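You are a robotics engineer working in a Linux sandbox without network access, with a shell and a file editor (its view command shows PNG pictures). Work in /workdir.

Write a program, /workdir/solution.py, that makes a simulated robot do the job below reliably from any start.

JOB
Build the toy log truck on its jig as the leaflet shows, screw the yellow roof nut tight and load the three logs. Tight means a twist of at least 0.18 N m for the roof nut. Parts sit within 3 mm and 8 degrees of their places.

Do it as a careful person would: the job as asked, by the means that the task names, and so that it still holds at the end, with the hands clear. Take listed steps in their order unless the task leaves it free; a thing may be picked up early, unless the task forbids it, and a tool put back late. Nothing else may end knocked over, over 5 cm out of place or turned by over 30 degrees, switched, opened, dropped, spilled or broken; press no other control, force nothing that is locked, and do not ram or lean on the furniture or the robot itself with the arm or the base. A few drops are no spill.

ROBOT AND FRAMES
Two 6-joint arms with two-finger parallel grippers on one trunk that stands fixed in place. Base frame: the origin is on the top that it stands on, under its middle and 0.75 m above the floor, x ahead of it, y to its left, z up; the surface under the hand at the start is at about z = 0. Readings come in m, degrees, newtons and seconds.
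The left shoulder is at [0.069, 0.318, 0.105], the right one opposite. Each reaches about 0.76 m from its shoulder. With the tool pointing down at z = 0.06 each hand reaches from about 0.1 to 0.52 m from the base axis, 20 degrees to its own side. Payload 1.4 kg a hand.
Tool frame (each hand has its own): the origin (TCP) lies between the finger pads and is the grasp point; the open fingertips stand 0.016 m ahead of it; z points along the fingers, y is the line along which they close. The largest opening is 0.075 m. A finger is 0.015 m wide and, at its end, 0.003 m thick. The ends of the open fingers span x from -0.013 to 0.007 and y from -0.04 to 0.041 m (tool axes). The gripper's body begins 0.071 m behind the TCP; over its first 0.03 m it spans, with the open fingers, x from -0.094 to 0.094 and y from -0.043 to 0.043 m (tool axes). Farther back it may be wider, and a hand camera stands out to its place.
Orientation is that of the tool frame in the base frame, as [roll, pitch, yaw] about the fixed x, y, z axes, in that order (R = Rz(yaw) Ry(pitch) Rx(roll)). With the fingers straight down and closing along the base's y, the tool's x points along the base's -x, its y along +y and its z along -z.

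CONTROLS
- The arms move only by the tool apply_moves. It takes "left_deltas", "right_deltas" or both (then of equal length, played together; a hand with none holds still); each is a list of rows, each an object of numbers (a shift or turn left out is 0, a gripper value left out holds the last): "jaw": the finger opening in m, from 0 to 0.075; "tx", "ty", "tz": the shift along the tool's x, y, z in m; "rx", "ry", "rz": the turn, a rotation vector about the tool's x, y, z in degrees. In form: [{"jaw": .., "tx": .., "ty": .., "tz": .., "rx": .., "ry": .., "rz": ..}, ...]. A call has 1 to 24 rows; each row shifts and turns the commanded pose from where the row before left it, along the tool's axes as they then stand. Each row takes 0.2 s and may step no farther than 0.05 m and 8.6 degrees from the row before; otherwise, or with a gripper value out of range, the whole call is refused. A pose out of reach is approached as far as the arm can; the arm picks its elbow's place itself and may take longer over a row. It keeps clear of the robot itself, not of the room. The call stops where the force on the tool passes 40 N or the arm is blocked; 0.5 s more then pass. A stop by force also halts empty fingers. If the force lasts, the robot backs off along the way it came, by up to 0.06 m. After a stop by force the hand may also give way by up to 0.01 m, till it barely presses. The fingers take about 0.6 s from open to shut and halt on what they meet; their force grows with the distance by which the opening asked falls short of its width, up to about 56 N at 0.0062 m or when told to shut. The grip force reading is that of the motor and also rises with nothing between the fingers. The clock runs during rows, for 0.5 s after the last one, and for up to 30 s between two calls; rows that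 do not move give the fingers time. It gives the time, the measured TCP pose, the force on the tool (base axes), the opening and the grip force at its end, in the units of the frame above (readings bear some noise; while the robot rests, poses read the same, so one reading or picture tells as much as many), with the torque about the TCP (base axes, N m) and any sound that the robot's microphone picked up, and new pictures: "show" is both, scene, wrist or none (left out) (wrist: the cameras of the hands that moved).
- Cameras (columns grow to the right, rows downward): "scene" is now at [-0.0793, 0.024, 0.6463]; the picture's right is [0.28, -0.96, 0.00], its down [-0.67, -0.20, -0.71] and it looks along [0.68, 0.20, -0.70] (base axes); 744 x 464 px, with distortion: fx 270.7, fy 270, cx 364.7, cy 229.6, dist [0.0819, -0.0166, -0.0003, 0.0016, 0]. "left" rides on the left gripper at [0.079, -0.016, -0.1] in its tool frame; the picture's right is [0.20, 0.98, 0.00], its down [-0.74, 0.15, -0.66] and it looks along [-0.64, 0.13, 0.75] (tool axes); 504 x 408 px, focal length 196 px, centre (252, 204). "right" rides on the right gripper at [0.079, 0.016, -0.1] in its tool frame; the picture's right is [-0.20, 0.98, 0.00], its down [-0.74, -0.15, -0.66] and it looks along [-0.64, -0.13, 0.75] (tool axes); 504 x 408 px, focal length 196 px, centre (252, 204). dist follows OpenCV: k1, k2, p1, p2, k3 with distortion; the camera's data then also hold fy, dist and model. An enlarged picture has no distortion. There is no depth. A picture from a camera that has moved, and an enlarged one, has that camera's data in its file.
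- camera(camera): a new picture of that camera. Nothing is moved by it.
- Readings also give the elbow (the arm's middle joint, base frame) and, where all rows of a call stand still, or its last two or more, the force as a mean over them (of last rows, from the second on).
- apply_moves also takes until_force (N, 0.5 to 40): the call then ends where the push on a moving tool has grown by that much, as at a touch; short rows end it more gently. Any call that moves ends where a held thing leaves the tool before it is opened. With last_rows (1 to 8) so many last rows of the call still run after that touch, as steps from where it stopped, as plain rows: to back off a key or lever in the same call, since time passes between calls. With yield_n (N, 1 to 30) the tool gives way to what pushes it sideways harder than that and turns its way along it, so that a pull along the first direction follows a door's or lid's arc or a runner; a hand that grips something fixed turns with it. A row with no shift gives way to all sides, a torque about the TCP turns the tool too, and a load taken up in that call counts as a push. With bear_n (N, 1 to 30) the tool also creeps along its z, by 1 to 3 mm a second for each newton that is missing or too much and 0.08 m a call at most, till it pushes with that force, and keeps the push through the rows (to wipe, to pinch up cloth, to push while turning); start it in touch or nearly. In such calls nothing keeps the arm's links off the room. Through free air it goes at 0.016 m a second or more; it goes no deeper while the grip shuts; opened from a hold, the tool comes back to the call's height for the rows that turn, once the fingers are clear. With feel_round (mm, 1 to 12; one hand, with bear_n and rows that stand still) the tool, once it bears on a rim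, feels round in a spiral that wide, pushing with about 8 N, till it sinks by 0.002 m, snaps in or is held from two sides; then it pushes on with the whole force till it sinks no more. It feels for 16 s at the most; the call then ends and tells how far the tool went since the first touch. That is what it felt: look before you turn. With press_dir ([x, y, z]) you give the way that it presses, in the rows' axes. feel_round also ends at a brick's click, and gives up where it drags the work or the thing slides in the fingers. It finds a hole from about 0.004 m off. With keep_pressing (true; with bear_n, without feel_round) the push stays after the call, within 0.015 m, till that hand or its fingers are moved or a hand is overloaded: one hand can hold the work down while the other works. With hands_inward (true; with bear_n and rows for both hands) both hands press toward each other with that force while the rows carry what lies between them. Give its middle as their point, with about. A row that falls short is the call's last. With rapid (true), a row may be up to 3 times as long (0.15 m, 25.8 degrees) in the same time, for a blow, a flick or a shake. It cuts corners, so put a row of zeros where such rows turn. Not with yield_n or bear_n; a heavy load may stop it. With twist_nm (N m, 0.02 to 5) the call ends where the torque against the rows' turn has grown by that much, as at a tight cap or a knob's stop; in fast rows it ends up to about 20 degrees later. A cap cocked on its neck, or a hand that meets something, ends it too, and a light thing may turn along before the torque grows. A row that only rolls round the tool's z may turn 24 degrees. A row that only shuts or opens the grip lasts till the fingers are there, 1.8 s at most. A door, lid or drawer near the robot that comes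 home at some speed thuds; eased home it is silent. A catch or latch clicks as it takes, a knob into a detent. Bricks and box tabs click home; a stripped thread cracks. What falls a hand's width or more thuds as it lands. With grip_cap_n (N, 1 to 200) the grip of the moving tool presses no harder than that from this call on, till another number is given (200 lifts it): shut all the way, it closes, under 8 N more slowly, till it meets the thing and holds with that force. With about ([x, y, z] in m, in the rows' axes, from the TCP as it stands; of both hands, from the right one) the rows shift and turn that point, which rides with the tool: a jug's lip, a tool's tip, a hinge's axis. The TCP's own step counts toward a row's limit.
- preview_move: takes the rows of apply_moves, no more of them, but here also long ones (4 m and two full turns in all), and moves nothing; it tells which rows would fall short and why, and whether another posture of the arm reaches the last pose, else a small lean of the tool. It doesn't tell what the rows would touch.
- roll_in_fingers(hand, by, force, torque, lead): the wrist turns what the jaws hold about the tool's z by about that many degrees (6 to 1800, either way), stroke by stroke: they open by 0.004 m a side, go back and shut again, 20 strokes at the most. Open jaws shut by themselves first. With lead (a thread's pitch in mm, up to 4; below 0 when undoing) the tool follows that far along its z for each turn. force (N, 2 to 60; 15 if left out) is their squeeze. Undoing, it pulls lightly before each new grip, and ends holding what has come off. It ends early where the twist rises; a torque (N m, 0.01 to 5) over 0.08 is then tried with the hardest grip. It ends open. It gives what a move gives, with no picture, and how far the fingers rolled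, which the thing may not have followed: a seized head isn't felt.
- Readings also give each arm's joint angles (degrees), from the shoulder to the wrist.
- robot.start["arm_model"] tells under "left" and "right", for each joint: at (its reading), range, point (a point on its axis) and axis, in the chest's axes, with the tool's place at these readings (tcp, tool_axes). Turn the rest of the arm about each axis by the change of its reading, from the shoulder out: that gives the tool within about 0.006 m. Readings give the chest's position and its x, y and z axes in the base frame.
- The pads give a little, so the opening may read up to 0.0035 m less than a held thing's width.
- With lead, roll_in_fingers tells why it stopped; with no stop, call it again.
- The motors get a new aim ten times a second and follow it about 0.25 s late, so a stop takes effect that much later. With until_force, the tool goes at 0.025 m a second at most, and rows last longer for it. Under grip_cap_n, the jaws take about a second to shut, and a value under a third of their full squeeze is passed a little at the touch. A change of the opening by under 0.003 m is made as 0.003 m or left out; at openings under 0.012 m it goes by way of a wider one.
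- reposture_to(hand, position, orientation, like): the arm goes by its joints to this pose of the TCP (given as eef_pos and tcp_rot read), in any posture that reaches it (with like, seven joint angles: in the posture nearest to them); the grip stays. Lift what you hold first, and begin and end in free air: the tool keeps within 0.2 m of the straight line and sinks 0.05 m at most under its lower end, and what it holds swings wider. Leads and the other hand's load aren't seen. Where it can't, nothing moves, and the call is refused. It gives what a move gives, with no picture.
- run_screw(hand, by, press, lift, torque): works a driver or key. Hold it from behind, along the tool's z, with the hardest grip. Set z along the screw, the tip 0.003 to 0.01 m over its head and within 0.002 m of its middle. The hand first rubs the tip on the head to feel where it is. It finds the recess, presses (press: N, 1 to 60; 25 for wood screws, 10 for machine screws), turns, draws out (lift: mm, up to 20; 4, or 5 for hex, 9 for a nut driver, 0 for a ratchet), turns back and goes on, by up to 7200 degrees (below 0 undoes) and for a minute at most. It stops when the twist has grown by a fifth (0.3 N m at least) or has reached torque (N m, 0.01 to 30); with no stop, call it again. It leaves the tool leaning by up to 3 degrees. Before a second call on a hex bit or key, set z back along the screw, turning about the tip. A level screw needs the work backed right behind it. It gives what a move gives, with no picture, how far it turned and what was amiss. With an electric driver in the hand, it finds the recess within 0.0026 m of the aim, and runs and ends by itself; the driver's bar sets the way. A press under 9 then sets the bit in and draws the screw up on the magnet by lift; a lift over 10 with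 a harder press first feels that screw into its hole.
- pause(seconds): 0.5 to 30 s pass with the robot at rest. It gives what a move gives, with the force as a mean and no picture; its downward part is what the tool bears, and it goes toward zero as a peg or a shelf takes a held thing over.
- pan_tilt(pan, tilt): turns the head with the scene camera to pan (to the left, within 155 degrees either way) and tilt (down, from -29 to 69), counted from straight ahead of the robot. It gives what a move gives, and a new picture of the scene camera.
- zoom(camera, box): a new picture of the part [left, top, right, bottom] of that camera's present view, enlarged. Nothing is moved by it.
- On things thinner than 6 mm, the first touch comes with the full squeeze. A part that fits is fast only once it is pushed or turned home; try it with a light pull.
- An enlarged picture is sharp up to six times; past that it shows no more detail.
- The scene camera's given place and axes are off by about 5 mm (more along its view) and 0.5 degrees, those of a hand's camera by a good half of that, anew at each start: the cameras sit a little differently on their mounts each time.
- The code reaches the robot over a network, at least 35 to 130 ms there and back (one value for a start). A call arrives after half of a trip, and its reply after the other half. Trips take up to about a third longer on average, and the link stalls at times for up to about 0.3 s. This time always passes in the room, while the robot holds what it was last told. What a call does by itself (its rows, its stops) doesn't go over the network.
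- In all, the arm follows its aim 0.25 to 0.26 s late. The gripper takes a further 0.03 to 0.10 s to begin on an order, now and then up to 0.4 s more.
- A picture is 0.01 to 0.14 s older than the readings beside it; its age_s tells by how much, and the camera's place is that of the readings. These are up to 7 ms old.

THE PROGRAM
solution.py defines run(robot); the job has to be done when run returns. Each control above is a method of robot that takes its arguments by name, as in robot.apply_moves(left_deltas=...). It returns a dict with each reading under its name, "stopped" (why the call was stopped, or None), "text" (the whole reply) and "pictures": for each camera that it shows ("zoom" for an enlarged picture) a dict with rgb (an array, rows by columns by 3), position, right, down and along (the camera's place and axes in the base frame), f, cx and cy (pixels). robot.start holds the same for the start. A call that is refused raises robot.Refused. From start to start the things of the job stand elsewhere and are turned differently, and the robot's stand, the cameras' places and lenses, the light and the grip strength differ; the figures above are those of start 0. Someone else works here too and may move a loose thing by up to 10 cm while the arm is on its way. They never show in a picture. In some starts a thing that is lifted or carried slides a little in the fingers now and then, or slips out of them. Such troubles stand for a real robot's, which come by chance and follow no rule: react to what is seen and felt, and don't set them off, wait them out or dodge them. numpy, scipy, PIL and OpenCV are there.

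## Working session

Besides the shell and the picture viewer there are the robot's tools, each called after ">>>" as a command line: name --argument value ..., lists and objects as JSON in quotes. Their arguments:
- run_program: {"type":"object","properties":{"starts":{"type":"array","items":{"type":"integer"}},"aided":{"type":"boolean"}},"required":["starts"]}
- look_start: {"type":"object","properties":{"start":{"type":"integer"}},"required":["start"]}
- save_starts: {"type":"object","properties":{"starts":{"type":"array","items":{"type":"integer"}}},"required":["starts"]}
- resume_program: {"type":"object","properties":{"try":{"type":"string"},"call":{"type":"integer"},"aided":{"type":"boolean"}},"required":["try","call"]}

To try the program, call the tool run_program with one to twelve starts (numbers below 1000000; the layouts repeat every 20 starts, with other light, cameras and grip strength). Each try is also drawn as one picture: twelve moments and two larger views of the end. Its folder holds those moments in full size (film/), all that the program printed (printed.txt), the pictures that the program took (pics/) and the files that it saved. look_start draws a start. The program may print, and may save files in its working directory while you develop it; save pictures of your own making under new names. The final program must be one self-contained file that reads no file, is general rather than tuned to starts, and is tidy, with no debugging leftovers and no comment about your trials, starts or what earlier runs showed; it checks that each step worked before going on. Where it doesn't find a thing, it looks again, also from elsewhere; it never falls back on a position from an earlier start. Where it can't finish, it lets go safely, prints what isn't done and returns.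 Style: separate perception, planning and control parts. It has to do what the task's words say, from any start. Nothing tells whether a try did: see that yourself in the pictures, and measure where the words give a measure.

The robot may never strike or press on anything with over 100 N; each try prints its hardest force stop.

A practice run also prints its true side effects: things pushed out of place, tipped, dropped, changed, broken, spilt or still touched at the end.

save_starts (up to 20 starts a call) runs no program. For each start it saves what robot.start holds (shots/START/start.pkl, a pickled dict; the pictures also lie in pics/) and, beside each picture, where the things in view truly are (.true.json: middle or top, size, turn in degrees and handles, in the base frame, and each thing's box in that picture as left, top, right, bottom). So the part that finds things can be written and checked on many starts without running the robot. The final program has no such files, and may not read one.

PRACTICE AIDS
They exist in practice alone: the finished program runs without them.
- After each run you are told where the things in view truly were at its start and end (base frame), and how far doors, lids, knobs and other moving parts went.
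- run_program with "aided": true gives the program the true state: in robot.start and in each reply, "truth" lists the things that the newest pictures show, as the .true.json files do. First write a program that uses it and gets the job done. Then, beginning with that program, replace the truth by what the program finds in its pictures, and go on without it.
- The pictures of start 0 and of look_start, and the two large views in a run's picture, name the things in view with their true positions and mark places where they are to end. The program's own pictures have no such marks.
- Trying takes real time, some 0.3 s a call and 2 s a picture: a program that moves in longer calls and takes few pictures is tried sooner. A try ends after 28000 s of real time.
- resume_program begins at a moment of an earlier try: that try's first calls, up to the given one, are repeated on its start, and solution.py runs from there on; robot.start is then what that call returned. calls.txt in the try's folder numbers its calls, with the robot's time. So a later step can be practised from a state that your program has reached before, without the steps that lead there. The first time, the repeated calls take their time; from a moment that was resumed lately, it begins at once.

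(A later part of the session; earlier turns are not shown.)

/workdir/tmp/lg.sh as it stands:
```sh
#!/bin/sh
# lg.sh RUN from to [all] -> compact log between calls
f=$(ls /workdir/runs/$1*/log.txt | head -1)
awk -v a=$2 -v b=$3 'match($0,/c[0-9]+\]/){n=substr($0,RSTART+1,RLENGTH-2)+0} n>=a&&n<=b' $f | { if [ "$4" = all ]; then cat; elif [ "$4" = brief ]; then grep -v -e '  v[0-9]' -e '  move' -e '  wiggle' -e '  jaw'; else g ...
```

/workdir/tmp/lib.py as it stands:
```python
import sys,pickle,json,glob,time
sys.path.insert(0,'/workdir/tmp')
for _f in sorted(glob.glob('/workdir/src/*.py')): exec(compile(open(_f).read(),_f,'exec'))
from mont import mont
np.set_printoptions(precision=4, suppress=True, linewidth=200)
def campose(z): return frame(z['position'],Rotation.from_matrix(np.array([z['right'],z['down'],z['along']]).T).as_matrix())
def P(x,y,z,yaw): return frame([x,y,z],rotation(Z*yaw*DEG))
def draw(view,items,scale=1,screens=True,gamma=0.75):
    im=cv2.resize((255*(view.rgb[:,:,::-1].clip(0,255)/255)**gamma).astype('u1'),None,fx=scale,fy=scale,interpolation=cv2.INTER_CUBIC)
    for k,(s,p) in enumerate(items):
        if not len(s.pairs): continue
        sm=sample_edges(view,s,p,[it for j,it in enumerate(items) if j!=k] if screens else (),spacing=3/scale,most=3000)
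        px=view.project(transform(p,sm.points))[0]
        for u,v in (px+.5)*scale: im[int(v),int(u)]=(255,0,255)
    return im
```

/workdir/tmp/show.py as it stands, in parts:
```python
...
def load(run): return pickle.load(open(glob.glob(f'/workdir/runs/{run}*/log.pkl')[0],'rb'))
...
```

>>> run_program --starts '[120,122,123,125,127,129,131,133,134,136,137,138]'

```text
start 120: the program ran to its end; ended at 1157 s after 1035 calls; force stops 0; side effects: none; picture: runs/041_start120/film.png
truly, at the start (base frame, m): wheel set middle [0.262, 0.529, 0.035], turned -90.0 degrees; wheel set middle [0.262, 0.614, 0.035], turned -90.0 degrees; wheel set middle [0.262, 0.699, 0.035], turned -90.0 degrees; truck deck middle [0.377, 0.631, 0.019], turned -90.0 degrees; truck cab middle [0.482, 0.623, 0.043], turned 61.0 degrees; truck hood middle [0.449, 0.395, 0.025], turned 136.0 degrees; cab roof middle [0.472, 0.732, 0.019], turned -90.0 degrees; exhaust stack middle [0.44, 0.154, 0.033], turned -134.0 degrees; load stake middle [0.247, 0.08, 0.039], turned -90.0 degrees; load stake middle [0.297, 0.08, 0.039], turned -90.0 degrees; load stake middle [0.347, 0.08, 0.039], turned -90.0 degrees; load stake middle [0.397, 0.08, 0.039], turned -90.0 degrees; toy log middle [0.267, -0.032, 0.02], turned -148.0 degrees; toy log middle [0.337, -0.032, 0.02], turned -148.0 degrees; toy log middle [0.407, -0.032, 0.02], turned -147.0 degrees; truck chassis middle [0.342, 0.332, 0.08], turned -90.0 degrees
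truly, at the end (base frame, m): wheel set middle [0.345, 0.425, 0.036], turned -92.0 degrees; wheel set middle [0.344, 0.365, 0.036], turned -92.0 degrees; wheel set middle [0.34, 0.24, 0.036], turned 88.0 degrees; truck deck middle [0.342, 0.331, 0.051], turned -92.0 degrees; truck cab middle [0.341, 0.29, 0.091], turned -2.0 degrees; truck hood middle [0.339, 0.232, 0.073], turned -92.0 degrees; cab roof middle [0.341, 0.29, 0.118], turned 178.0 degrees; exhaust stack middle [0.34, 0.24, 0.097], turned 169.0 degrees; load stake middle [0.367, 0.351, 0.074], turned 0.0 degrees; load stake middle [0.319, 0.352, 0.074], turned -5.0 degrees; load stake middle [0.369, 0.435, 0.074], turned -26.0 degrees; load stake middle [0.322, 0.437, 0.074], turned -22.0 degrees; toy log middle [0.334, 0.395, 0.068], turned -2.0 degrees; toy log middle [0.344, 0.395, 0.083], turned 177.0 degrees; roof nut middle [0.342, 0.29, 0.137], turned -129.0 degrees; truck chassis middle [0.343, 0.332, 0.08], turned -92.0 degrees
c234 hood: the hood lies otherwise than it seemed
c245 hood: the hood lies otherwise than it seemed
c324 cab: the cab slid in the fingers
The truck is built, its roof nut is tight and the logs are loaded.
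cpu 245s wall 2664s calls 1035 pics 541

start 122: the program ran to its end; ended at 1018 s after 940 calls; force stops 0; side effects: none; picture: runs/041_start122/film.png
truly, at the start (base frame, m): wheel set middle [0.262, 0.529, 0.035], turned -90.0 degrees; wheel set middle [0.262, 0.614, 0.035], turned -90.0 degrees; wheel set middle [0.262, 0.699, 0.035], turned -90.0 degrees; truck deck middle [0.377, 0.631, 0.019], turned -90.0 degrees; truck cab middle [0.472, 0.54, 0.043], turned -90.0 degrees; truck hood middle [0.426, 0.449, 0.025], turned 170.0 degrees; cab roof middle [0.472, 0.655, 0.019], turned 75.0 degrees; exhaust stack middle [0.437, 0.137, 0.033], turned -175.0 degrees; load stake middle [0.247, 0.08, 0.039], turned -90.0 degrees; load stake middle [0.297, 0.08, 0.039], turned -90.0 degrees; load stake middle [0.347, 0.08, 0.039], turned -90.0 degrees; load stake middle [0.397, 0.08, 0.039], turned -90.0 degrees; toy log middle [0.267, -0.032, 0.02], turned -153.0 degrees; toy log middle [0.337, -0.032, 0.02], turned -153.0 degrees; toy log middle [0.407, -0.032, 0.02], turned -151.0 degrees; roof nut middle [0.164, 0.11, 0.016], turned -157.0 degrees
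truly, at the end (base frame, m): wheel set middle [0.345, 0.425, 0.036], turned -92.0 degrees; wheel set middle [0.345, 0.365, 0.036], turned -92.0 degrees; wheel set middle [0.341, 0.241, 0.036], turned 88.0 degrees; truck deck middle [0.343, 0.331, 0.051], turned -92.0 degrees; truck cab middle [0.342, 0.29, 0.091], turned -92.0 degrees; truck hood middle [0.34, 0.233, 0.073], turned -91.0 degrees; cab roof middle [0.342, 0.29, 0.118], turned -2.0 degrees; exhaust stack middle [0.34, 0.241, 0.097], turned 120.0 degrees; load stake middle [0.367, 0.351, 0.074], turned -49.0 degrees; load stake middle [0.321, 0.353, 0.074], turned -54.0 degrees; load stake middle [0.369, 0.435, 0.074], turned -28.0 degrees; load stake middle [0.323, 0.436, 0.074], turned -33.0 degrees; toy log middle [0.335, 0.394, 0.068], turned -2.0 degrees; toy log middle [0.345, 0.393, 0.083], turned -2.0 degrees; roof nut middle [0.342, 0.29, 0.137], turned -21.0 degrees; truck chassis middle [0.343, 0.332, 0.08], turned -92.0 degrees
The truck is built, its roof nut is tight and the logs are loaded.
cpu 230s wall 2436s calls 940 pics 502

start 123: the program ran to its end; ended at 1168 s after 990 calls; force stops 0; side effects: none; picture: runs/041_start123/film.png
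truly, at the start (base frame, m): wheel set middle [0.262, 0.529, 0.035], turned -90.0 degrees; wheel set middle [0.262, 0.614, 0.035], turned -90.0 degrees; wheel set middle [0.262, 0.699, 0.035], turned -90.0 degrees; truck deck middle [0.377, 0.631, 0.019], turned -90.0 degrees; truck cab middle [0.422, 0.456, 0.043], turned -102.0 degrees; truck hood middle [0.476, 0.378, 0.025], turned 12.0 degrees; cab roof middle [0.472, 0.732, 0.019], turned -90.0 degrees; exhaust stack middle [0.458, 0.208, 0.033], turned -110.0 degrees; load stake middle [0.247, 0.08, 0.039], turned -90.0 degrees; load stake middle [0.297, 0.08, 0.039], turned -90.0 degrees; load stake middle [0.347, 0.08, 0.039], turned -90.0 degrees; load stake middle [0.397, 0.08, 0.039], turned -90.0 degrees; toy log middle [0.267, -0.032, 0.02], turned -150.0 degrees; toy log middle [0.337, -0.032, 0.02], turned -149.0 degrees; toy log middle [0.407, -0.032, 0.02], turned -147.0 degrees; roof nut middle [0.163, 0.07, 0.016], turned -40.0 degrees
truly, at the end (base frame, m): wheel set middle [0.347, 0.425, 0.036], turned -92.0 degrees; wheel set middle [0.344, 0.365, 0.036], turned -92.0 degrees; wheel set middle [0.341, 0.24, 0.036], turned 88.0 degrees; truck deck middle [0.344, 0.331, 0.051], turned -92.0 degrees; truck cab middle [0.342, 0.29, 0.091], turned 177.0 degrees; truck hood middle [0.34, 0.232, 0.073], turned -94.0 degrees; cab roof middle [0.342, 0.29, 0.118], turned 177.0 degrees; exhaust stack middle [0.341, 0.24, 0.097], turned -178.0 degrees; load stake middle [0.368, 0.351, 0.074], turned -45.0 degrees; load stake middle [0.321, 0.353, 0.074], turned -41.0 degrees; load stake middle [0.324, 0.437, 0.074], turned -34.0 degrees; load stake middle [0.372, 0.435, 0.074], turned -30.0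 degrees; toy log middle [0.336, 0.394, 0.068], turned -2.0 degrees; toy log middle [0.346, 0.395, 0.083], turned -3.0 degrees; roof nut middle [0.342, 0.29, 0.137], turned 88.0 degrees; truck chassis middle [0.343, 0.332, 0.08], turned -92.0 degrees
c175 deck: the deck slid in the fingers
c697 stake 3: the stake lies otherwise than it seemed
c710 stake 3: the stake lies otherwise than it seemed
c734 stake 3: the stake slid in the fingers
The truck is built, its roof nut is tight and the logs are loaded.
cpu 289s wall 2685s calls 990 pics 538

start 125: the program ran to its end; ended at 1128 s after 984 calls; force stops 0; side effects: none; picture: runs/041_start125/film.png
truly, at the start (base frame, m): wheel set middle [0.262, 0.529, 0.035], turned -90.0 degrees; wheel set middle [0.262, 0.614, 0.035], turned -90.0 degrees; wheel set middle [0.262, 0.699, 0.035], turned -90.0 degrees; truck deck middle [0.377, 0.631, 0.019], turned -90.0 degrees; truck cab middle [0.493, 0.369, 0.043], turned 12.0 degrees; truck hood middle [0.491, 0.614, 0.025], turned 81.0 degrees; cab roof middle [0.472, 0.732, 0.019], turned -90.0 degrees; exhaust stack middle [0.514, 0.281, 0.033], turned 117.0 degrees; load stake middle [0.247, 0.08, 0.039], turned -90.0 degrees; load stake middle [0.297, 0.08, 0.039], turned -90.0 degrees; load stake middle [0.347, 0.08, 0.039], turned -90.0 degrees; load stake middle [0.397, 0.08, 0.039], turned -90.0 degrees; toy log middle [0.267, -0.032, 0.02], turned -157.0 degrees; toy log middle [0.337, -0.032, 0.02], turned -157.0 degrees; toy log middle [0.407, -0.032, 0.02], turned -156.0 degrees; roof nut middle [0.279, 0.451, 0.022], turned 78.0 degrees
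truly, at the end (base frame, m): wheel set middle [0.346, 0.425, 0.036], turned -92.0 degrees; wheel set middle [0.345, 0.365, 0.036], turned -92.0 degrees; wheel set middle [0.341, 0.24, 0.036], turned 88.0 degrees; truck deck middle [0.343, 0.331, 0.051], turned -92.0 degrees; truck cab middle [0.341, 0.29, 0.091], turned -3.0 degrees; truck hood middle [0.339, 0.232, 0.073], turned -92.0 degrees; cab roof middle [0.341, 0.29, 0.118], turned 177.0 degrees; exhaust stack middle [0.34, 0.24, 0.097], turned 40.0 degrees; load stake middle [0.368, 0.351, 0.074], turned 1.0 degrees; load stake middle [0.321, 0.353, 0.074], turned -57.0 degrees; load stake middle [0.371, 0.435, 0.074], turned -21.0 degrees; load stake middle [0.324, 0.437, 0.074], turned -23.0 degrees; toy log middle [0.335, 0.395, 0.068], turned -2.0 degrees; toy log middle [0.346, 0.395, 0.083], turned 179.0 degrees; roof nut middle [0.342, 0.29, 0.137], turned -54.0 degrees; truck chassis middle [0.343, 0.332, 0.08], turned -92.0 degrees
c203 deck: the deck slid in the fingers
The truck is built, its roof nut is tight and the logs are loaded.
cpu 255s wall 2637s calls 984 pics 526

start 127: the program ran to its end; ended at 1189 s after 1041 calls; force stops 0; side effects: none; picture: runs/041_start127/film.png
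truly, at the start (base frame, m): wheel set middle [0.262, 0.529, 0.035], turned -90.0 degrees; wheel set middle [0.262, 0.614, 0.035], turned -90.0 degrees; wheel set middle [0.262, 0.699, 0.035], turned -90.0 degrees; truck deck middle [0.377, 0.631, 0.019], turned -90.0 degrees; truck cab middle [0.449, 0.315, 0.043], turned -159.0 degrees; truck hood middle [0.456, 0.652, 0.025], turned -22.0 degrees; cab roof middle [0.492, 0.75, 0.019], turned 10.0 degrees; exhaust stack middle [0.444, -0.023, 0.033], turned -21.0 degrees; load stake middle [0.247, 0.08, 0.039], turned -90.0 degrees; load stake middle [0.297, 0.08, 0.039], turned -90.0 degrees; load stake middle [0.347, 0.08, 0.039], turned -90.0 degrees; load stake middle [0.397, 0.08, 0.039], turned -90.0 degrees; toy log middle [0.267, -0.032, 0.02], turned -153.0 degrees; toy log middle [0.337, -0.032, 0.02], turned -153.0 degrees; toy log middle [0.407, -0.032, 0.02], turned -151.0 degrees; roof nut middle [0.156, 0.166, 0.014], turned -99.0 degrees
truly, at the end (base frame, m): wheel set middle [0.347, 0.425, 0.036], turned -92.0 degrees; wheel set middle [0.345, 0.365, 0.036], turned -92.0 degrees; wheel set middle [0.339, 0.24, 0.036], turned 88.0 degrees; truck deck middle [0.344, 0.331, 0.051], turned -92.0 degrees; truck cab middle [0.342, 0.289, 0.091], turned -93.0 degrees; truck hood middle [0.34, 0.233, 0.073], turned -92.0 degrees; cab roof middle [0.342, 0.289, 0.118], turned -3.0 degrees; exhaust stack middle [0.339, 0.241, 0.097], turned 22.0 degrees; load stake middle [0.368, 0.351, 0.074], turned -52.0 degrees; load stake middle [0.321, 0.353, 0.074], turned -56.0 degrees; load stake middle [0.371, 0.435, 0.074], turned -34.0 degrees; load stake middle [0.324, 0.437, 0.074], turned -26.0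 degrees; toy log middle [0.336, 0.394, 0.068], turned -2.0 degrees; toy log middle [0.346, 0.393, 0.083], turned -2.0 degrees; roof nut middle [0.342, 0.29, 0.137], turned 89.0 degrees; truck chassis middle [0.343, 0.332, 0.08], turned -92.0 degrees
c305 cab: the arm was stopped (stopped in row 3 (left hand): the held thing left the tool; the commanded pose is now the measured one)
c467 roof nut: the roof nut lies otherwise than it seemed
The truck is built, its roof nut is tight and the logs are loaded.
cpu 256s wall 2661s calls 1041 pics 547

start 129: the program ran to its end; ended at 1010 s after 885 calls; force stops 0; side effects: none; picture: runs/041_start129/film.png
truly, at the start (base frame, m): wheel set middle [0.262, 0.529, 0.035], turned -90.0 degrees; wheel set middle [0.262, 0.614, 0.035], turned -90.0 degrees; wheel set middle [0.262, 0.699, 0.035], turned -90.0 degrees; truck deck middle [0.377, 0.631, 0.019], turned -90.0 degrees; truck cab middle [0.451, 0.337, 0.043], turned 78.0 degrees; truck hood middle [0.472, 0.631, 0.025], turned -90.0 degrees; cab roof middle [0.475, 0.748, 0.019], turned -172.0 degrees; exhaust stack middle [0.468, 0.273, 0.033], turned -108.0 degrees; load stake middle [0.247, 0.08, 0.039], turned -90.0 degrees; load stake middle [0.297, 0.08, 0.039], turned -90.0 degrees; load stake middle [0.347, 0.08, 0.039], turned -90.0 degrees; load stake middle [0.397, 0.08, 0.039], turned -90.0 degrees; toy log middle [0.267, -0.032, 0.02], turned -158.0 degrees; toy log middle [0.337, -0.032, 0.02], turned -158.0 degrees; toy log middle [0.407, -0.032, 0.02], turned -157.0 degrees; roof nut middle [0.222, 0.026, 0.022], turned 23.0 degrees
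truly, at the end (base frame, m): wheel set middle [0.346, 0.425, 0.036], turned -92.0 degrees; wheel set middle [0.345, 0.365, 0.036], turned -92.0 degrees; wheel set middle [0.34, 0.24, 0.036], turned 88.0 degrees; truck deck middle [0.343, 0.331, 0.051], turned -92.0 degrees; truck cab middle [0.341, 0.29, 0.091], turned -2.0 degrees; truck hood middle [0.339, 0.233, 0.073], turned -91.0 degrees; cab roof middle [0.341, 0.29, 0.118], turned 178.0 degrees; exhaust stack middle [0.339, 0.241, 0.097], turned 136.0 degrees; load stake middle [0.368, 0.351, 0.074], turned -37.0 degrees; load stake middle [0.32, 0.353, 0.074], turned -46.0 degrees; load stake middle [0.371, 0.435, 0.074], turned -23.0 degrees; load stake middle [0.323, 0.437, 0.074], turned -59.0 degrees; toy log middle [0.335, 0.395, 0.068], turned -2.0 degrees; toy log middle [0.345, 0.394, 0.082], turned 178.0 degrees; roof nut middle [0.342, 0.29, 0.137], turned 45.0 degrees; truck chassis middle [0.343, 0.332, 0.08], turned -92.0 degrees
The truck is built, its roof nut is tight and the logs are loaded.
cpu 203s wall 2396s calls 885 pics 459

start 131: the program ran to its end; ended at 1085 s after 981 calls; force stops 0; side effects: none; picture: runs/041_start131/film.png
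truly, at the start (base frame, m): wheel set middle [0.262, 0.529, 0.035], turned -90.0 degrees; wheel set middle [0.262, 0.614, 0.035], turned -90.0 degrees; wheel set middle [0.262, 0.699, 0.035], turned -90.0 degrees; truck deck middle [0.377, 0.631, 0.019], turned -90.0 degrees; truck cab middle [0.489, 0.546, 0.043], turned -32.0 degrees; truck hood middle [0.484, 0.447, 0.025], turned -178.0 degrees; cab roof middle [0.48, 0.656, 0.019], turned -35.0 degrees; exhaust stack middle [0.494, 0.025, 0.033], turned -28.0 degrees; load stake middle [0.247, 0.08, 0.039], turned -90.0 degrees; load stake middle [0.297, 0.08, 0.039], turned -90.0 degrees; load stake middle [0.347, 0.08, 0.039], turned -90.0 degrees; load stake middle [0.397, 0.08, 0.039], turned -90.0 degrees; toy log middle [0.267, -0.032, 0.02], turned -157.0 degrees; toy log middle [0.337, -0.032, 0.02], turned -157.0 degrees; toy log middle [0.407, -0.032, 0.02], turned -156.0 degrees; roof nut middle [0.324, -0.129, 0.022], turned -113.0 degrees
truly, at the end (base frame, m): wheel set middle [0.343, 0.425, 0.036], turned -91.0 degrees; wheel set middle [0.343, 0.366, 0.036], turned -91.0 degrees; wheel set middle [0.341, 0.24, 0.036], turned 89.0 degrees; truck deck middle [0.342, 0.332, 0.051], turned -91.0 degrees; truck cab middle [0.341, 0.29, 0.091], turned -92.0 degrees; truck hood middle [0.34, 0.233, 0.073], turned -90.0 degrees; cab roof middle [0.341, 0.29, 0.118], turned -92.0 degrees; exhaust stack middle [0.34, 0.241, 0.097], turned 20.0 degrees; load stake middle [0.365, 0.352, 0.074], turned -22.0 degrees; load stake middle [0.319, 0.353, 0.074], turned -29.0 degrees; load stake middle [0.366, 0.436, 0.074], turned -80.0 degrees; load stake middle [0.321, 0.437, 0.074], turned -22.0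 degrees; toy log middle [0.333, 0.395, 0.068], turned -1.0 degrees; toy log middle [0.342, 0.395, 0.083], turned -177.0 degrees; roof nut middle [0.341, 0.29, 0.137], turned -51.0 degrees; truck chassis middle [0.342, 0.332, 0.08], turned -91.0 degrees
The truck is built, its roof nut is tight and the logs are loaded.
cpu 204s wall 2472s calls 981 pics 503

start 133: the program ran to its end; ended at 1046 s after 960 calls; force stops 0; side effects: none; picture: runs/041_start133/film.png
truly, at the start (base frame, m): wheel set middle [0.262, 0.529, 0.035], turned -90.0 degrees; wheel set middle [0.262, 0.614, 0.035], turned -90.0 degrees; wheel set middle [0.262, 0.699, 0.035], turned -90.0 degrees; truck deck middle [0.377, 0.631, 0.019], turned -90.0 degrees; truck cab middle [0.474, 0.433, 0.043], turned -56.0 degrees; truck hood middle [0.464, 0.557, 0.025], turned -151.0 degrees; cab roof middle [0.472, 0.732, 0.019], turned -90.0 degrees; exhaust stack middle [0.523, 0.069, 0.033], turned 126.0 degrees; load stake middle [0.247, 0.08, 0.039], turned -90.0 degrees; load stake middle [0.297, 0.08, 0.039], turned -90.0 degrees; load stake middle [0.347, 0.08, 0.039], turned -90.0 degrees; load stake middle [0.397, 0.08, 0.039], turned -90.0 degrees; toy log middle [0.267, -0.032, 0.02], turned -155.0 degrees; toy log middle [0.337, -0.032, 0.02], turned -155.0 degrees; toy log middle [0.407, -0.032, 0.02], turned -153.0 degrees; roof nut middle [0.16, 0.217, 0.011], turned 82.0 degrees
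truly, at the end (base frame, m): wheel set middle [0.345, 0.425, 0.036], turned -91.0 degrees; wheel set middle [0.344, 0.365, 0.036], turned -91.0 degrees; wheel set middle [0.341, 0.24, 0.036], turned 89.0 degrees; truck deck middle [0.343, 0.331, 0.051], turned -91.0 degrees; truck cab middle [0.341, 0.29, 0.091], turned -92.0 degrees; truck hood middle [0.34, 0.232, 0.073], turned -90.0 degrees; cab roof middle [0.341, 0.29, 0.118], turned 178.0 degrees; exhaust stack middle [0.34, 0.24, 0.097], turned 171.0 degrees; load stake middle [0.367, 0.352, 0.074], turned -56.0 degrees; load stake middle [0.321, 0.353, 0.074], turned -41.0 degrees; load stake middle [0.368, 0.435, 0.074], turned -35.0 degrees; load stake middle [0.322, 0.436, 0.074], turned -25.0 degrees; toy log middle [0.335, 0.394, 0.068], turned -1.0 degrees; toy log middle [0.345, 0.394, 0.083], turned 179.0 degrees; roof nut middle [0.342, 0.29, 0.137], turned 56.0 degrees; truck chassis middle [0.343, 0.332, 0.08], turned -91.0 degrees
The truck is built, its roof nut is tight and the logs are loaded.
cpu 225s wall 2479s calls 960 pics 509

start 134: the program ran to its end; ended at 1111 s after 1046 calls; force stops 0; side effects: none; picture: runs/041_start134/film.png
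truly, at the start (base frame, m): wheel set middle [0.262, 0.529, 0.035], turned -90.0 degrees; wheel set middle [0.262, 0.614, 0.035], turned -90.0 degrees; wheel set middle [0.262, 0.699, 0.035], turned -90.0 degrees; truck deck middle [0.377, 0.631, 0.019], turned -90.0 degrees; truck cab middle [0.483, 0.522, 0.043], turned 158.0 degrees; truck hood middle [0.472, 0.631, 0.025], turned -90.0 degrees; cab roof middle [0.483, 0.713, 0.019], turned -52.0 degrees; exhaust stack middle [0.356, 0.143, 0.033], turned -69.0 degrees; load stake middle [0.247, 0.08, 0.039], turned -90.0 degrees; load stake middle [0.297, 0.08, 0.039], turned -90.0 degrees; load stake middle [0.347, 0.08, 0.039], turned -90.0 degrees; load stake middle [0.397, 0.08, 0.039], turned -90.0 degrees; toy log middle [0.267, -0.032, 0.02], turned -155.0 degrees; toy log middle [0.337, -0.032, 0.02], turned -155.0 degrees; toy log middle [0.407, -0.032, 0.02], turned -154.0 degrees; roof nut middle [0.254, 0.227, 0.022], turned -69.0 degrees
truly, at the end (base frame, m): wheel set middle [0.344, 0.425, 0.036], turned -91.0 degrees; wheel set middle [0.342, 0.365, 0.036], turned -92.0 degrees; wheel set middle [0.339, 0.24, 0.036], turned 88.0 degrees; truck deck middle [0.342, 0.331, 0.051], turned -92.0 degrees; truck cab middle [0.341, 0.29, 0.091], turned 88.0 degrees; truck hood middle [0.34, 0.232, 0.073], turned -92.0 degrees; cab roof middle [0.341, 0.29, 0.118], turned -92.0 degrees; exhaust stack middle [0.34, 0.24, 0.097], turned -47.0 degrees; load stake middle [0.366, 0.351, 0.074], turned -50.0 degrees; load stake middle [0.319, 0.353, 0.074], turned -58.0 degrees; load stake middle [0.369, 0.436, 0.074], turned -32.0 degrees; load stake middle [0.322, 0.437, 0.074], turned -22.0 degrees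; toy log middle [0.334, 0.396, 0.068], turned -2.0 degrees; toy log middle [0.344, 0.395, 0.083], turned 178.0 degrees; roof nut middle [0.342, 0.29, 0.137], turned -19.0 degrees; truck chassis middle [0.343, 0.332, 0.08], turned -92.0 degrees
The truck is built, its roof nut is tight and the logs are loaded.
cpu 242s wall 2616s calls 1046 pics 566

start 136: the program ran to its end; ended at 994 s after 877 calls; force stops 0; side effects: none; picture: runs/041_start136/film.png
truly, at the start (base frame, m): wheel set middle [0.262, 0.529, 0.035], turned -90.0 degrees; wheel set middle [0.262, 0.614, 0.035], turned -90.0 degrees; wheel set middle [0.262, 0.699, 0.035], turned -90.0 degrees; truck deck middle [0.377, 0.631, 0.019], turned -90.0 degrees; truck cab middle [0.457, 0.464, 0.043], turned 79.0 degrees; truck hood middle [0.468, 0.569, 0.025], turned -128.0 degrees; cab roof middle [0.455, 0.728, 0.019], turned 176.0 degrees; exhaust stack middle [0.436, 0.223, 0.033], turned -162.0 degrees; load stake middle [0.247, 0.08, 0.039], turned -90.0 degrees; load stake middle [0.297, 0.08, 0.039], turned -90.0 degrees; load stake middle [0.347, 0.08, 0.039], turned -90.0 degrees; load stake middle [0.397, 0.08, 0.039], turned -90.0 degrees; toy log middle [0.267, -0.032, 0.02], turned -150.0 degrees; toy log middle [0.337, -0.032, 0.02], turned -150.0 degrees; toy log middle [0.407, -0.032, 0.02], turned -148.0 degrees; roof nut middle [0.164, -0.042, 0.017], turned -78.0 degrees
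truly, at the end (base frame, m): wheel set middle [0.347, 0.425, 0.036], turned -92.0 degrees; wheel set middle [0.344, 0.365, 0.036], turned -92.0 degrees; wheel set middle [0.341, 0.24, 0.036], turned 88.0 degrees; truck deck middle [0.343, 0.331, 0.051], turned -92.0 degrees; truck cab middle [0.342, 0.29, 0.091], turned -3.0 degrees; truck hood middle [0.34, 0.233, 0.073], turned -92.0 degrees; cab roof middle [0.342, 0.29, 0.118], turned 87.0 degrees; exhaust stack middle [0.34, 0.241, 0.097], turned 107.0 degrees; load stake middle [0.367, 0.351, 0.074], turned -42.0 degrees; load stake middle [0.321, 0.353, 0.074], turned -3.0 degrees; load stake middle [0.37, 0.435, 0.074], turned 16.0 degrees; load stake middle [0.324, 0.436, 0.074], turned -89.0 degrees; toy log middle [0.336, 0.393, 0.068], turned -2.0 degrees; toy log middle [0.346, 0.393, 0.083], turned 178.0 degrees; roof nut middle [0.342, 0.29, 0.137], turned 60.0 degrees; truck chassis middle [0.343, 0.332, 0.08], turned -92.0 degrees
The truck is built, its roof nut is tight and the logs are loaded.
cpu 218s wall 2409s calls 877 pics 463

start 137: the program ran to its end; ended at 1163 s after 1032 calls; force stops 0; side effects: none; picture: runs/041_start137/film.png
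truly, at the start (base frame, m): wheel set middle [0.262, 0.529, 0.035], turned -90.0 degrees; wheel set middle [0.262, 0.614, 0.035], turned -90.0 degrees; wheel set middle [0.262, 0.699, 0.035], turned -90.0 degrees; truck deck middle [0.386, 0.684, 0.019], turned 92.0 degrees; truck cab middle [0.485, 0.324, 0.043], turned -2.0 degrees; truck hood middle [0.45, 0.424, 0.025], turned 87.0 degrees; cab roof middle [0.489, 0.651, 0.019], turned 26.0 degrees; exhaust stack middle [0.532, 0.24, 0.022], turned -173.0 degrees; load stake middle [0.247, 0.08, 0.039], turned -90.0 degrees; load stake middle [0.297, 0.08, 0.039], turned -90.0 degrees; load stake middle [0.347, 0.08, 0.039], turned -90.0 degrees; load stake middle [0.397, 0.08, 0.039], turned -90.0 degrees; toy log middle [0.267, -0.032, 0.02], turned -158.0 degrees; toy log middle [0.337, -0.032, 0.02], turned -158.0 degrees; toy log middle [0.407, -0.032, 0.02], turned -157.0 degrees; roof nut middle [0.312, 0.158, 0.022], turned 98.0 degrees
truly, at the end (base frame, m): wheel set middle [0.34, 0.426, 0.036], turned -90.0 degrees; wheel set middle [0.34, 0.366, 0.036], turned -90.0 degrees; wheel set middle [0.342, 0.241, 0.036], turned 90.0 degrees; truck deck middle [0.341, 0.332, 0.051], turned -90.0 degrees; truck cab middle [0.341, 0.291, 0.091], turned 0.0 degrees; truck hood middle [0.342, 0.233, 0.073], turned -90.0 degrees; cab roof middle [0.341, 0.291, 0.118], turned 0.0 degrees; exhaust stack middle [0.341, 0.241, 0.097], turned -24.0 degrees; load stake middle [0.364, 0.353, 0.074], turned -45.0 degrees; load stake middle [0.318, 0.353, 0.074], turned -29.0 degrees; load stake middle [0.364, 0.437, 0.074], turned -31.0 degrees; load stake middle [0.317, 0.437, 0.074], turned -31.0 degrees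; toy log middle [0.331, 0.396, 0.068], turned 1.0 degrees; toy log middle [0.34, 0.396, 0.083], turned 0.0 degrees; roof nut middle [0.341, 0.291, 0.137], turned 81.0 degrees; truck chassis middle [0.341, 0.333, 0.08], turned -90.0 degrees
c401 roof nut: the roof nut is no longer where it was
c612 exhaust stack: the exhaust stack lies otherwise than it seemed
The truck is built, its roof nut is tight and the logs are loaded.
cpu 279s wall 2727s calls 1032 pics 555

start 138: the program ran to its end; ended at 1022 s after 914 calls; force stops 0; side effects: none; picture: runs/041_start138/film.png
truly, at the start (base frame, m): wheel set middle [0.262, 0.529, 0.035], turned -90.0 degrees; wheel set middle [0.262, 0.614, 0.035], turned -90.0 degrees; wheel set middle [0.262, 0.699, 0.035], turned -90.0 degrees; truck deck middle [0.377, 0.631, 0.019], turned -90.0 degrees; truck cab middle [0.424, 0.428, 0.043], turned 112.0 degrees; truck hood middle [0.472, 0.631, 0.025], turned -90.0 degrees; cab roof middle [0.454, 0.749, 0.019], turned -4.0 degrees; exhaust stack middle [0.52, 0.09, 0.033], turned -25.0 degrees; load stake middle [0.247, 0.08, 0.039], turned -90.0 degrees; load stake middle [0.297, 0.08, 0.039], turned -90.0 degrees; load stake middle [0.347, 0.08, 0.039], turned -90.0 degrees; load stake middle [0.397, 0.08, 0.039], turned -90.0 degrees; toy log middle [0.267, -0.032, 0.02], turned -151.0 degrees; toy log middle [0.337, -0.032, 0.02], turned -151.0 degrees; toy log middle [0.407, -0.032, 0.02], turned -149.0 degrees; truck chassis middle [0.342, 0.332, 0.08], turned -90.0 degrees
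truly, at the end (base frame, m): wheel set middle [0.344, 0.425, 0.036], turned -92.0 degrees; wheel set middle [0.343, 0.365, 0.036], turned -92.0 degrees; wheel set middle [0.341, 0.24, 0.036], turned 88.0 degrees; truck deck middle [0.342, 0.331, 0.051], turned -92.0 degrees; truck cab middle [0.341, 0.29, 0.091], turned 88.0 degrees; truck hood middle [0.339, 0.232, 0.073], turned -91.0 degrees; cab roof middle [0.341, 0.29, 0.118], turned -92.0 degrees; exhaust stack middle [0.339, 0.24, 0.097], turned 1.0 degrees; load stake middle [0.366, 0.352, 0.074], turned -53.0 degrees; load stake middle [0.32, 0.353, 0.074], turned -40.0 degrees; load stake middle [0.369, 0.436, 0.074], turned -31.0 degrees; load stake middle [0.322, 0.437, 0.074], turned -28.0 degrees; toy log middle [0.334, 0.394, 0.068], turned -2.0 degrees; toy log middle [0.344, 0.393, 0.083], turned 177.0 degrees; roof nut middle [0.342, 0.29, 0.137], turned -84.0 degrees; truck chassis middle [0.343, 0.332, 0.08], turned -92.0 degrees
The truck is built, its roof nut is tight and the logs are loaded.
cpu 228s wall 2499s calls 914 pics 482
```

```bash
cd /workdir && for r in runs/041_*; do echo "$r $(awk '/===== roof nut/{f=1} /CHECK True roof nut/{f=0} f' $r/log.txt | grep ' move ' | sed -E 's/.*Mz (-?[0-9.]+).*/\1/' | tail -9 | tr '\n' ' ') | $(grep '  nut ' $r/log.txt | tail -1 | sed -E 's/.*nut //')"; done; grep -c SOUND runs/041_*/log.txt | tr '\n' ' '; grep SOUND runs/041_*/log.txt | cut -c1-120
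```

```text
runs/041_start120 -0.02 0.03 0.01 -0.01 -0.03 -0.06 -0.08 0.04 -0.02  | [ 42.01  -0.14 101.  ] turn [-0.7, -0.3]
runs/041_start122 -0.01 0.02 -0.02 0.04 0.08 -0.01 -0.02 0.0 -0.04  | [ 42.18  -0.33 100.74] turn [-0.4, -0.3]
runs/041_start123 -0.04 -0.04 0.06 -0.03 -0.03 -0.01 -0.03 0.05 0.03  | [ 42.07  -0.12 101.16] turn [-0.9, -0.8]
runs/041_start125 -0.03 -0.03 -0.02 0.07 -0.01 0.0 0.01 0.06 0.01  | [ 41.94  -0.04 100.71] turn [-0.8, -0.6]
runs/041_start127 0.0 -0.01 0.0 -0.01 -0.01 -0.03 -0.03 0.12 0.0  | [ 41.55  -0.29 100.86] turn [-0.7, -0.8]
runs/041_start129 0.0 -0.02 0.0 -0.02 0.0 0.01 0.0 0.0 0.02  | [ 42.06  -0.16 100.93] turn [-0.5, -0.5]
runs/041_start131 0.0 -0.01 0.03 -0.08 0.03 0.01 0.0 0.01 -0.01  | [ 42.06   0.36 100.99] turn [-0.4, -0.4]
runs/041_start133 0.01 -0.02 -0.03 -0.06 0.06 -0.02 -0.05 0.03 0.01  | [ 42.53  -0.21 100.94] turn [-1.1, -0.5]
runs/041_start134 -0.01 0.04 0.01 -0.05 0.0 -0.02 0.04 0.0 -0.05  | [ 41.79  -0.34 100.78] turn [-0.2, 0.0]
runs/041_start136 0.03 -0.03 -0.02 -0.03 -0.03 -0.03 -0.01 0.17 0.01  | [ 42.2   -0.34 101.09] turn [-1.1, -1.2]
runs/041_start137 -0.01 -0.01 0.01 -0.07 -0.02 -0.05 -0.01 -0.09 -0.02  | [ 42.06   0.07 100.61] turn [-0.1, -0.1]
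runs/041_start138 -0.06 0.0 0.02 -0.03 0.02 -0.02 -0.04 0.06 0.0  | [ 42.01   0.06 100.99] turn [-0.1, 0.1]
runs/041_start120/log.txt:0 runs/041_start122/log.txt:0 runs/041_start123/log.txt:0 runs/041_start125/log.txt:0 runs/041_start127/log.txt:0 runs/041_start129/log.txt:0 runs/041_start131/log.txt:0 runs/041_start133/log.txt:0 runs/041_start134/log.txt:0 runs/041_start136/log.txt:0 runs/041_start137/log.txt:0 runs/041_start138/log.txt:0 
```

```bash
cd /workdir && W=170 sh tmp/lg.sh 041_start120 222 262 brief; echo; W=170 sh tmp/lg.sh 041_start123 688 745 brief
```

```text
c223] seat h 0.0 lead -0.3 [0,-0.8,-0.3,0.2,0,0.2] in hand [-0.6,0,-1.4,0.1,-0.3,0.2]
c229] CHECK True deck [0.1,-0.8,0,0,0.0,0.3]
c229] ===== hood cpu 80 wall 557
c230] examine scene True yaw 137
c230] plan (454,395,35) face -43 lean 0 -> (347,232,83) face 90 lean 0 direct w 46 cost 0.3
c234] forget hood [454. 395. 26.] True
c234] examine left False yaw 137
c234] MISHAP in take the hood lies otherwise than it seemed
c234] RECOVER True
c236] ===== hood cpu 85 wall 573
c240] found hood [471. 466. 26.] [-0. 0. 1.]
c241] examine scene True yaw 51
c241] plan (470,465,35) face 51 lean 6 -> (347,233,83) face -90 lean 6 direct w 46 cost 0.3
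c245] forget hood [471. 467. 26.] False
c245] found hood [463. 466. 26.] [ 0. -0. 1.]
c245] examine left False yaw 51
c245] MISHAP in take the hood lies otherwise than it seemed
c245] RECOVER True
c247] ===== hood cpu 92 wall 596
c248] examine scene True yaw 140
c248] plan (462,466,35) face -40 lean 6 -> (347,231,83) face 90 lean 6 direct w 46 cost 0.3
c252] examine left True yaw 140

c692] forget stake [348. 80. 39.] False
c692] found stake [352. 80. 39.] [-0.15 -0.02 0.99]
c692] examine scene False yaw 1
c693] examine scene True yaw 1
c693] plan (349,80,59) face -91 lean 13 -> (373,435,93) face 17 lean 10 direct w 8 cost 0.0
c697] JUMP [-3.4,0.6,0.4,-0.9,7.1,4.1]
c697] forget stake [349. 81. 40.] False
c697] found stake [417. 58. 15.] [-0.64 0.77 -0. ]
c697] examine left False yaw 5
c697] MISHAP in take the stake lies otherwise than it seemed
c697] RECOVER True
c699] ===== stake 3 cpu 190 wall 2109
c699] forget stake rack [165. 428. 6.] True
c704] forget stake [399. 80. 39.] False
c704] found stake [352. 80. 39.] [-0.15 -0.01 0.99]
c704] examine scene False yaw -0
c705] forget stake [424. 64. 16.] True
c705] found stake [342. 79. 53.] [-0.17 -0.02 0.99]
c705] examine scene False yaw -39
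c706] examine scene True yaw 10
c706] plan (339,79,73) face -10 lean 10 -> (374,435,93) face -63 lean 0 direct w 8 cost 0.0
c710] forget stake [344. 80. 50.] False
c710] found stake [403. 80. 40.] [-0.19 -0. 0.98]
c710] examine left False yaw 7
c710] MISHAP in take the stake lies otherwise than it seemed
c710] RECOVER True
c712] ===== stake 3 cpu 203 wall 2154
c712] forget stake rack [165. 428. 6.] True
c717] examine scene True yaw -6
c717] plan (399,80,60) face -47 lean 11 -> (374,435,93) face -63 lean 0 direct w 8 cost 0.0
c720] JUMP [-1.0,-1.4,-0.1,-2.5,2.2,-2.6]
c721] forget stake [401. 79. 40.] False
c721] examine left True yaw -9
c734] JUMP [-1.1,1.2,-2.4,5.2,5.0,0.3]
c734] MISHAP in check_hold the stake slid in the fingers
c734] RECOVER 0
```

```bash
cd /workdir && for r in runs/041_*; do python - $r <<'E'
import sys,pickle,numpy as np
m=[x for x in pickle.load(open(sys.argv[1]+'/log.pkl','rb'))['moves'] if x['tag']=='roof nut']
print(sys.argv[1][-8:], [x['moment'][2] for x in m[-12:]])
E
done; python tmp/show.py 041_start123 4 0.6 $(grep -E ' c(692|693|697|704|705|710|721|734)\] +v[0-9]+' runs/041_start123/log.txt | sed -E 's/.* v([0-9]+) .*/\1/' | head -8)
```

```text
start120 [-0.1, -0.02, -0.06, -0.08, 0.21, 0.22, 0.3, 0.3, 0.39, 0.46, 0.04, -0.02]
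start122 [0.03, -0.03, 0.08, -0.05, -0.01, -0.01, -0.02, 0.22, 0.36, 0.4, 0.0, -0.04]
start123 [-0.01, -0.03, 0.23, 0.18, 0.21, 0.16, 0.07, -0.02, 0.24, 0.44, 0.05, 0.03]
start125 [0.01, 0.12, 0.05, 0.1, 0.1, 0.19, 0.26, 0.32, 0.38, 0.45, 0.06, 0.01]
start127 [-0.01, -0.03, -0.03, 0.16, 0.04, 0.01, 0.2, 0.25, 0.38, 0.51, 0.12, 0.0]
start129 [-0.05, -0.03, 0.01, 0.0, 0.14, 0.18, 0.22, 0.33, 0.36, 0.43, 0.0, 0.02]
start131 [0.03, -0.06, 0.01, 0.01, 0.0, 0.19, 0.3, 0.36, 0.39, 0.5, 0.01, -0.01]
start133 [0.06, -0.08, -0.04, -0.02, -0.05, 0.17, 0.23, 0.29, 0.37, 0.43, 0.03, 0.01]
start134 [0.04, 0.17, 0.12, -0.03, 0.09, 0.22, 0.28, 0.33, 0.31, 0.49, 0.0, -0.05]
start136 [-0.03, -0.1, -0.01, -0.03, -0.01, 0.07, 0.24, 0.31, 0.38, 0.42, 0.17, 0.01]
start137 [0.21, 0.21, 0.23, 0.24, 0.25, 0.32, 0.3, 0.36, 0.33, 0.4, -0.09, -0.02]
start138 [0.02, -0.1, -0.03, -0.02, -0.04, 0.16, 0.25, 0.33, 0.34, 0.43, 0.06, 0.0]
```

View /workdir/tmp/m.png

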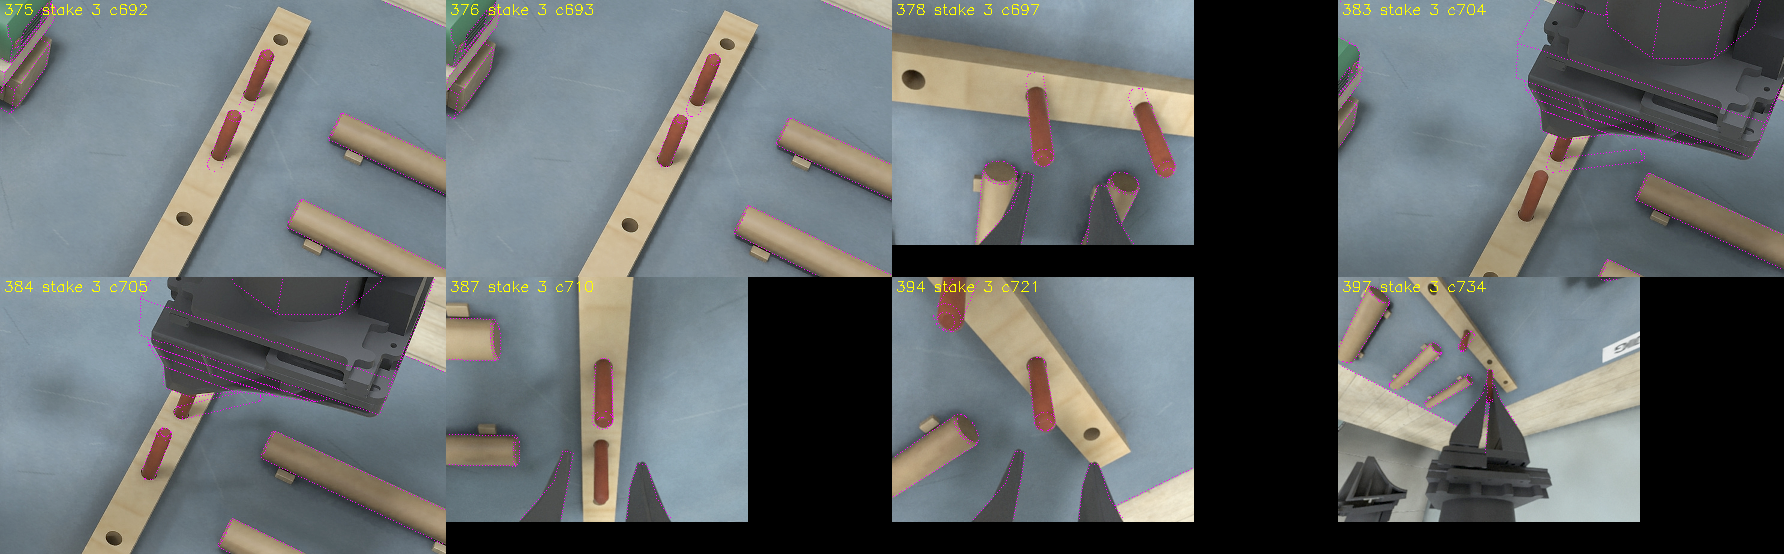

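```bash
cd /workdir && grep -H 'stake rack' runs/041_*/log.txt runs/039_*/log.txt runs/038_*/log.txt | grep -E 'found|forget' | sed -E 's#runs/##; s#/log.txt:\[ *[0-9.]+##; s/\[-?0\. +-?0\. +1\.\]//' | cut -c1-80 | awk '{k=$1; $1=""; a[k]=a[k] $0} END{for(k in a) print k, a[k]}' | sed 's/stake rack//g' | cut -c1-230 | sort; sh tmp/lg.sh 041_start123 0 31 all | cut -c1-150 | head -50
```

```text
038_start52  c11] found  [351. 84. 17.]
038_start62  c11] found  [350. 91. 17.]
038_start63  c11] found  [352. 84. 17.]
038_start67  c11] found  [360. 89. 17.]
038_start68  c11] found  [348. 78. 17.]
038_start72  c11] found  [348. 82. 17.]
038_start73  c11] found  [350. 84. 17.]
038_start75  c11] found  [347. 76. 17.]
038_start77  c11] found  [349. 79. 17.]
038_start78  c11] found  [350. 75. 17.]
039_start80  c11] found  [349. 81. 17.]
039_start81  c11] found  [346. 83. 17.]
039_start84  c11] found  [347. 58. 17.]
039_start85  c11] found  [357. 88. 17.]
039_start86  c11] found  [351. 81. 17.]
039_start88  c11] found  [351. 85. 17.]
039_start89  c11] found  [350. 83. 17.]
039_start90  c11] found  [343. 79. 17.]
039_start91  c11] found  [350. 77. 17.]
039_start94  c11] found  [356. 76. 17.]
039_start96  c11] found  [354. 93. 17.]
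039_start99  c11] found  [351. 78. 17.]
041_start120  c11] found  [354. 80. 17.]
041_start122  c11] found  [350. 76. 17.]
041_start123  c11] found  [350. 79. 17.] c268] forget  [349. 80. 18.] True c382] found  [165. 427. 6.] c555] forget  [165. 428. 6.] True c594] forget  [165. 428. 6.] True c639] forget  [165. 428. 6.] True c687] forget  [165. 428. 
041_start125  c11] found  [340. 75. 17.] c293] forget  [339. 76. 18.] True c297] found  [345. 76. 6.]
041_start127  c11] found  [351. 82. 17.]
041_start129  c11] found  [354. 81. 17.]
041_start131  c11] found  [359. 80. 17.]
041_start133  c11] found  [344. 78. 17.]
041_start134  c11] found  [345. 72. 17.]
041_start136  c11] found  [350. 86. 17.]
041_start137  c11] found  [351. 82. 17.]
041_start138  c11] found  [355. 85. 17.]
c1] move 51 (146,618,210) face 75 lean 20 miss [-0.6,0.7,-0.5,0.2,-0.3,-0.1] F [0.3,1.0,0.1] 
c5] found mat [358. 330. 6.] [0. 0. 1.]
c6] v2 scene f357 mat 0.79/210 d3.4,0.4
c7] found leaflet [651. 585. 131.] [-0. -0. 1.]
c11] v4 scene f584 mat 0.87/274 d0.9,0.0
c11] v5 scene f674 mat 0.85/321 d0.4,0.0
c11] v6 scene f808 mat 0.85/216 d0.7,0.1
c11] v7 scene f946 mat 0.82/117 d0.2,0.0
c11] found chassis [346. 331. 80.] [ 0. -0. 1.]
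c11] found jig [346. 331. 24.] [ 0. -0. 1.]
c11] found stake rack [350. 79. 17.] [-0. -0. 1.]
c11] found cab [426. 455. 44.] [0. 0. 1.]
c11] found deck [382. 630. 20.] [-0. 0. 1.]
c11] found wheel set [266. 529. 35.] [-1. 0.03 0. ]
c11] found hood [480. 376. 26.] [-0. -0. 1.]
c11] found roof [477. 731. 19.] [ 0. -0. 1.]
c11] found roof nut [164. 70. 15.] [-0.74 -0.67 0. ]
c11] found exhaust stack [461. 207. 33.] [-0. 0. 1.]
c11] found stake [248. 79. 39.] [-0. 0. 1.]
c11] found stake [348. 79. 39.] [-0. -0. 1.]
c11] found stake [299. 79. 39.] [-0. -0. 1.]
c11] found stake [398. 79. 39.] [-0. 0. 1.]
c11] found log [407. -33. 20.] [ 0.01 1. -0. ]
c11] found log [339. -33. 20.] [-0. 1. -0.]
c11] found log [267. -32. 20.] [0.01 1. 0. ]
c12] v8 left f196 deck 0.89/192 d0.4,0.2; wheel 0.57/89 d1.6,1.5; roof 0.81/42 d0.8,0.2; mat 0.82/35 d0.5,0.1
c14] move 66 (330,33,209) face -45 lean 20 miss [-1.9,-2.0,0.7,0.6,0.1,-0.2] F [3.2,-1.7,2.5] 
c18] v9 scene f584 chass 0.69/135 d0,0.0; stake 0.95/100 d0.1,0.1; log 0.70/79 d0.1,0.0; log 0.73/74 d0.1,0.0; log 0.62/70 d0.4,0.1
c18] v10 scene f672 chass 0.70/136 d0.1,0.0; wheel 0.63/125 d0.1,0.0; stake 0.95/115 d0.1,0.1; log 0.65/90 d0.1,0.0; deck 0.90/87 d0.1,0.0
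c18] v11 scene f808 chass 0.65/135 d0,0.0; wheel 0.63/155 d0.2,0.1; deck 0.91/123 d0.1,0.0; stake 0.95/105 d0.1,0.0; roof 0.93/57 d0,0.0
c18] v12 scene f946 wheel 0.64/175 d0,0.0; deck 0.92/144 d0.1,0.0; roof 0.89/67 d0,0.1; chass 0.67/38 d0.1,0.0; mat 0.78/196 d0.3,0.1
c18] found wheel set [266. 614. 35.] [ 1. 0. -0.]
c18] found wheel set [266. 699. 35.] [ 1. -0.01 0. ]
c19] v13 left f196 stake 0.94/68 d1.2,0.1; log 0.71/64 d0.8,0.1; log 0.67/53 d0.7,0.1; log 0.71/46 d0.8,0.2; exhau 0.82/37 d0.2,0.2; stake 0.91/16 d0.
c20] move 33 (400,330,207) face 5 lean 20 miss [-1.7,0.1,3.2,-0.1,-0.4,0] F [1.3,0.2,0.5] 
c24] v14 scene f584 chass 0.68/322 d0,0.0; stake 0.95/100 d0,0.0; log 0.69/79 d0,0.0; log 0.67/74 d0,0.0; log 0.72/70 d0.1,0.0
c24] v15 scene f672 chass 0.71/320 d0,0.0; cab 0.88/135 d0.1,0.0; stake 0.95/115 d0,0.0; log 0.65/90 d0,0.0; log 0.66/85 d0,0.1
c24] v16 scene f808 chass 0.69/321 d0,0.0; cab 0.87/162 d0,0.0; stake 0.96/105 d0,0.0; wheel 0.67/97 d0.1,0.1; wheel 0.72/90 d0.1,0.0
c24] v17 scene f946 chass 0.67/320 d0,0.0; cab 0.88/191 d0,0.0; wheel 0.64/114 d0.1,0.1; wheel 0.64/105 d0.1,0.0; hood 0.83/65 d0,0.0
c25] v18 left f196 chass 0.69/330 d0.2,0.1; cab 0.78/162 d0.1,0.1; deck 0.78/130 d0.3,0.0; roof 0.85/47 d0.3,0.0; hood 0.75/41 d0.1,0.0; exhau 0.85/32
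c26] move 16 (311,301,184) face 0 lean 10 miss [-1.2,-1.0,1.4,0.1,0.2,-0.4] F [2.0,0.3,0.8] 
c27] v19 left f196 chass 0.63/338 d0.4,0.1; deck 0.82/144 d0.4,0.1; wheel 0.57/128 d0.4,0.1; stake 0.79/129 d1.1,0.1; cab 0.76/103 d0.1,0.0; wheel 0.5
c28] jaw 0.025 0.0245
c30] jaw 0.075 0.075
c31] stand [8.6,-2.6,1.5,0,-0.8,0] errors [0.4,0.1,0.7,0.1,0.2,-7.2,0,0.9,1.0,0.5,0,0.0]
c31] mat [354.4 329.6 5.5] yaw -0.2 z-axis [ 0. -0. 1.]
c31] leaflet [651.1 585.4 131.1] yaw -0.2 z-axis [-0. -0. 1.]
c31] chassis [345.2 331.9 79.5] yaw -90.2 z-axis [ 0. -0. 1.]
c31] jig [345.1 331.9 23.5] yaw -90.2 z-axis [ 0. -0. 1.]
c31] stake rack [349.6 80. 17.3] yaw -0.3 z-axis [-0. -0. 1.]
```

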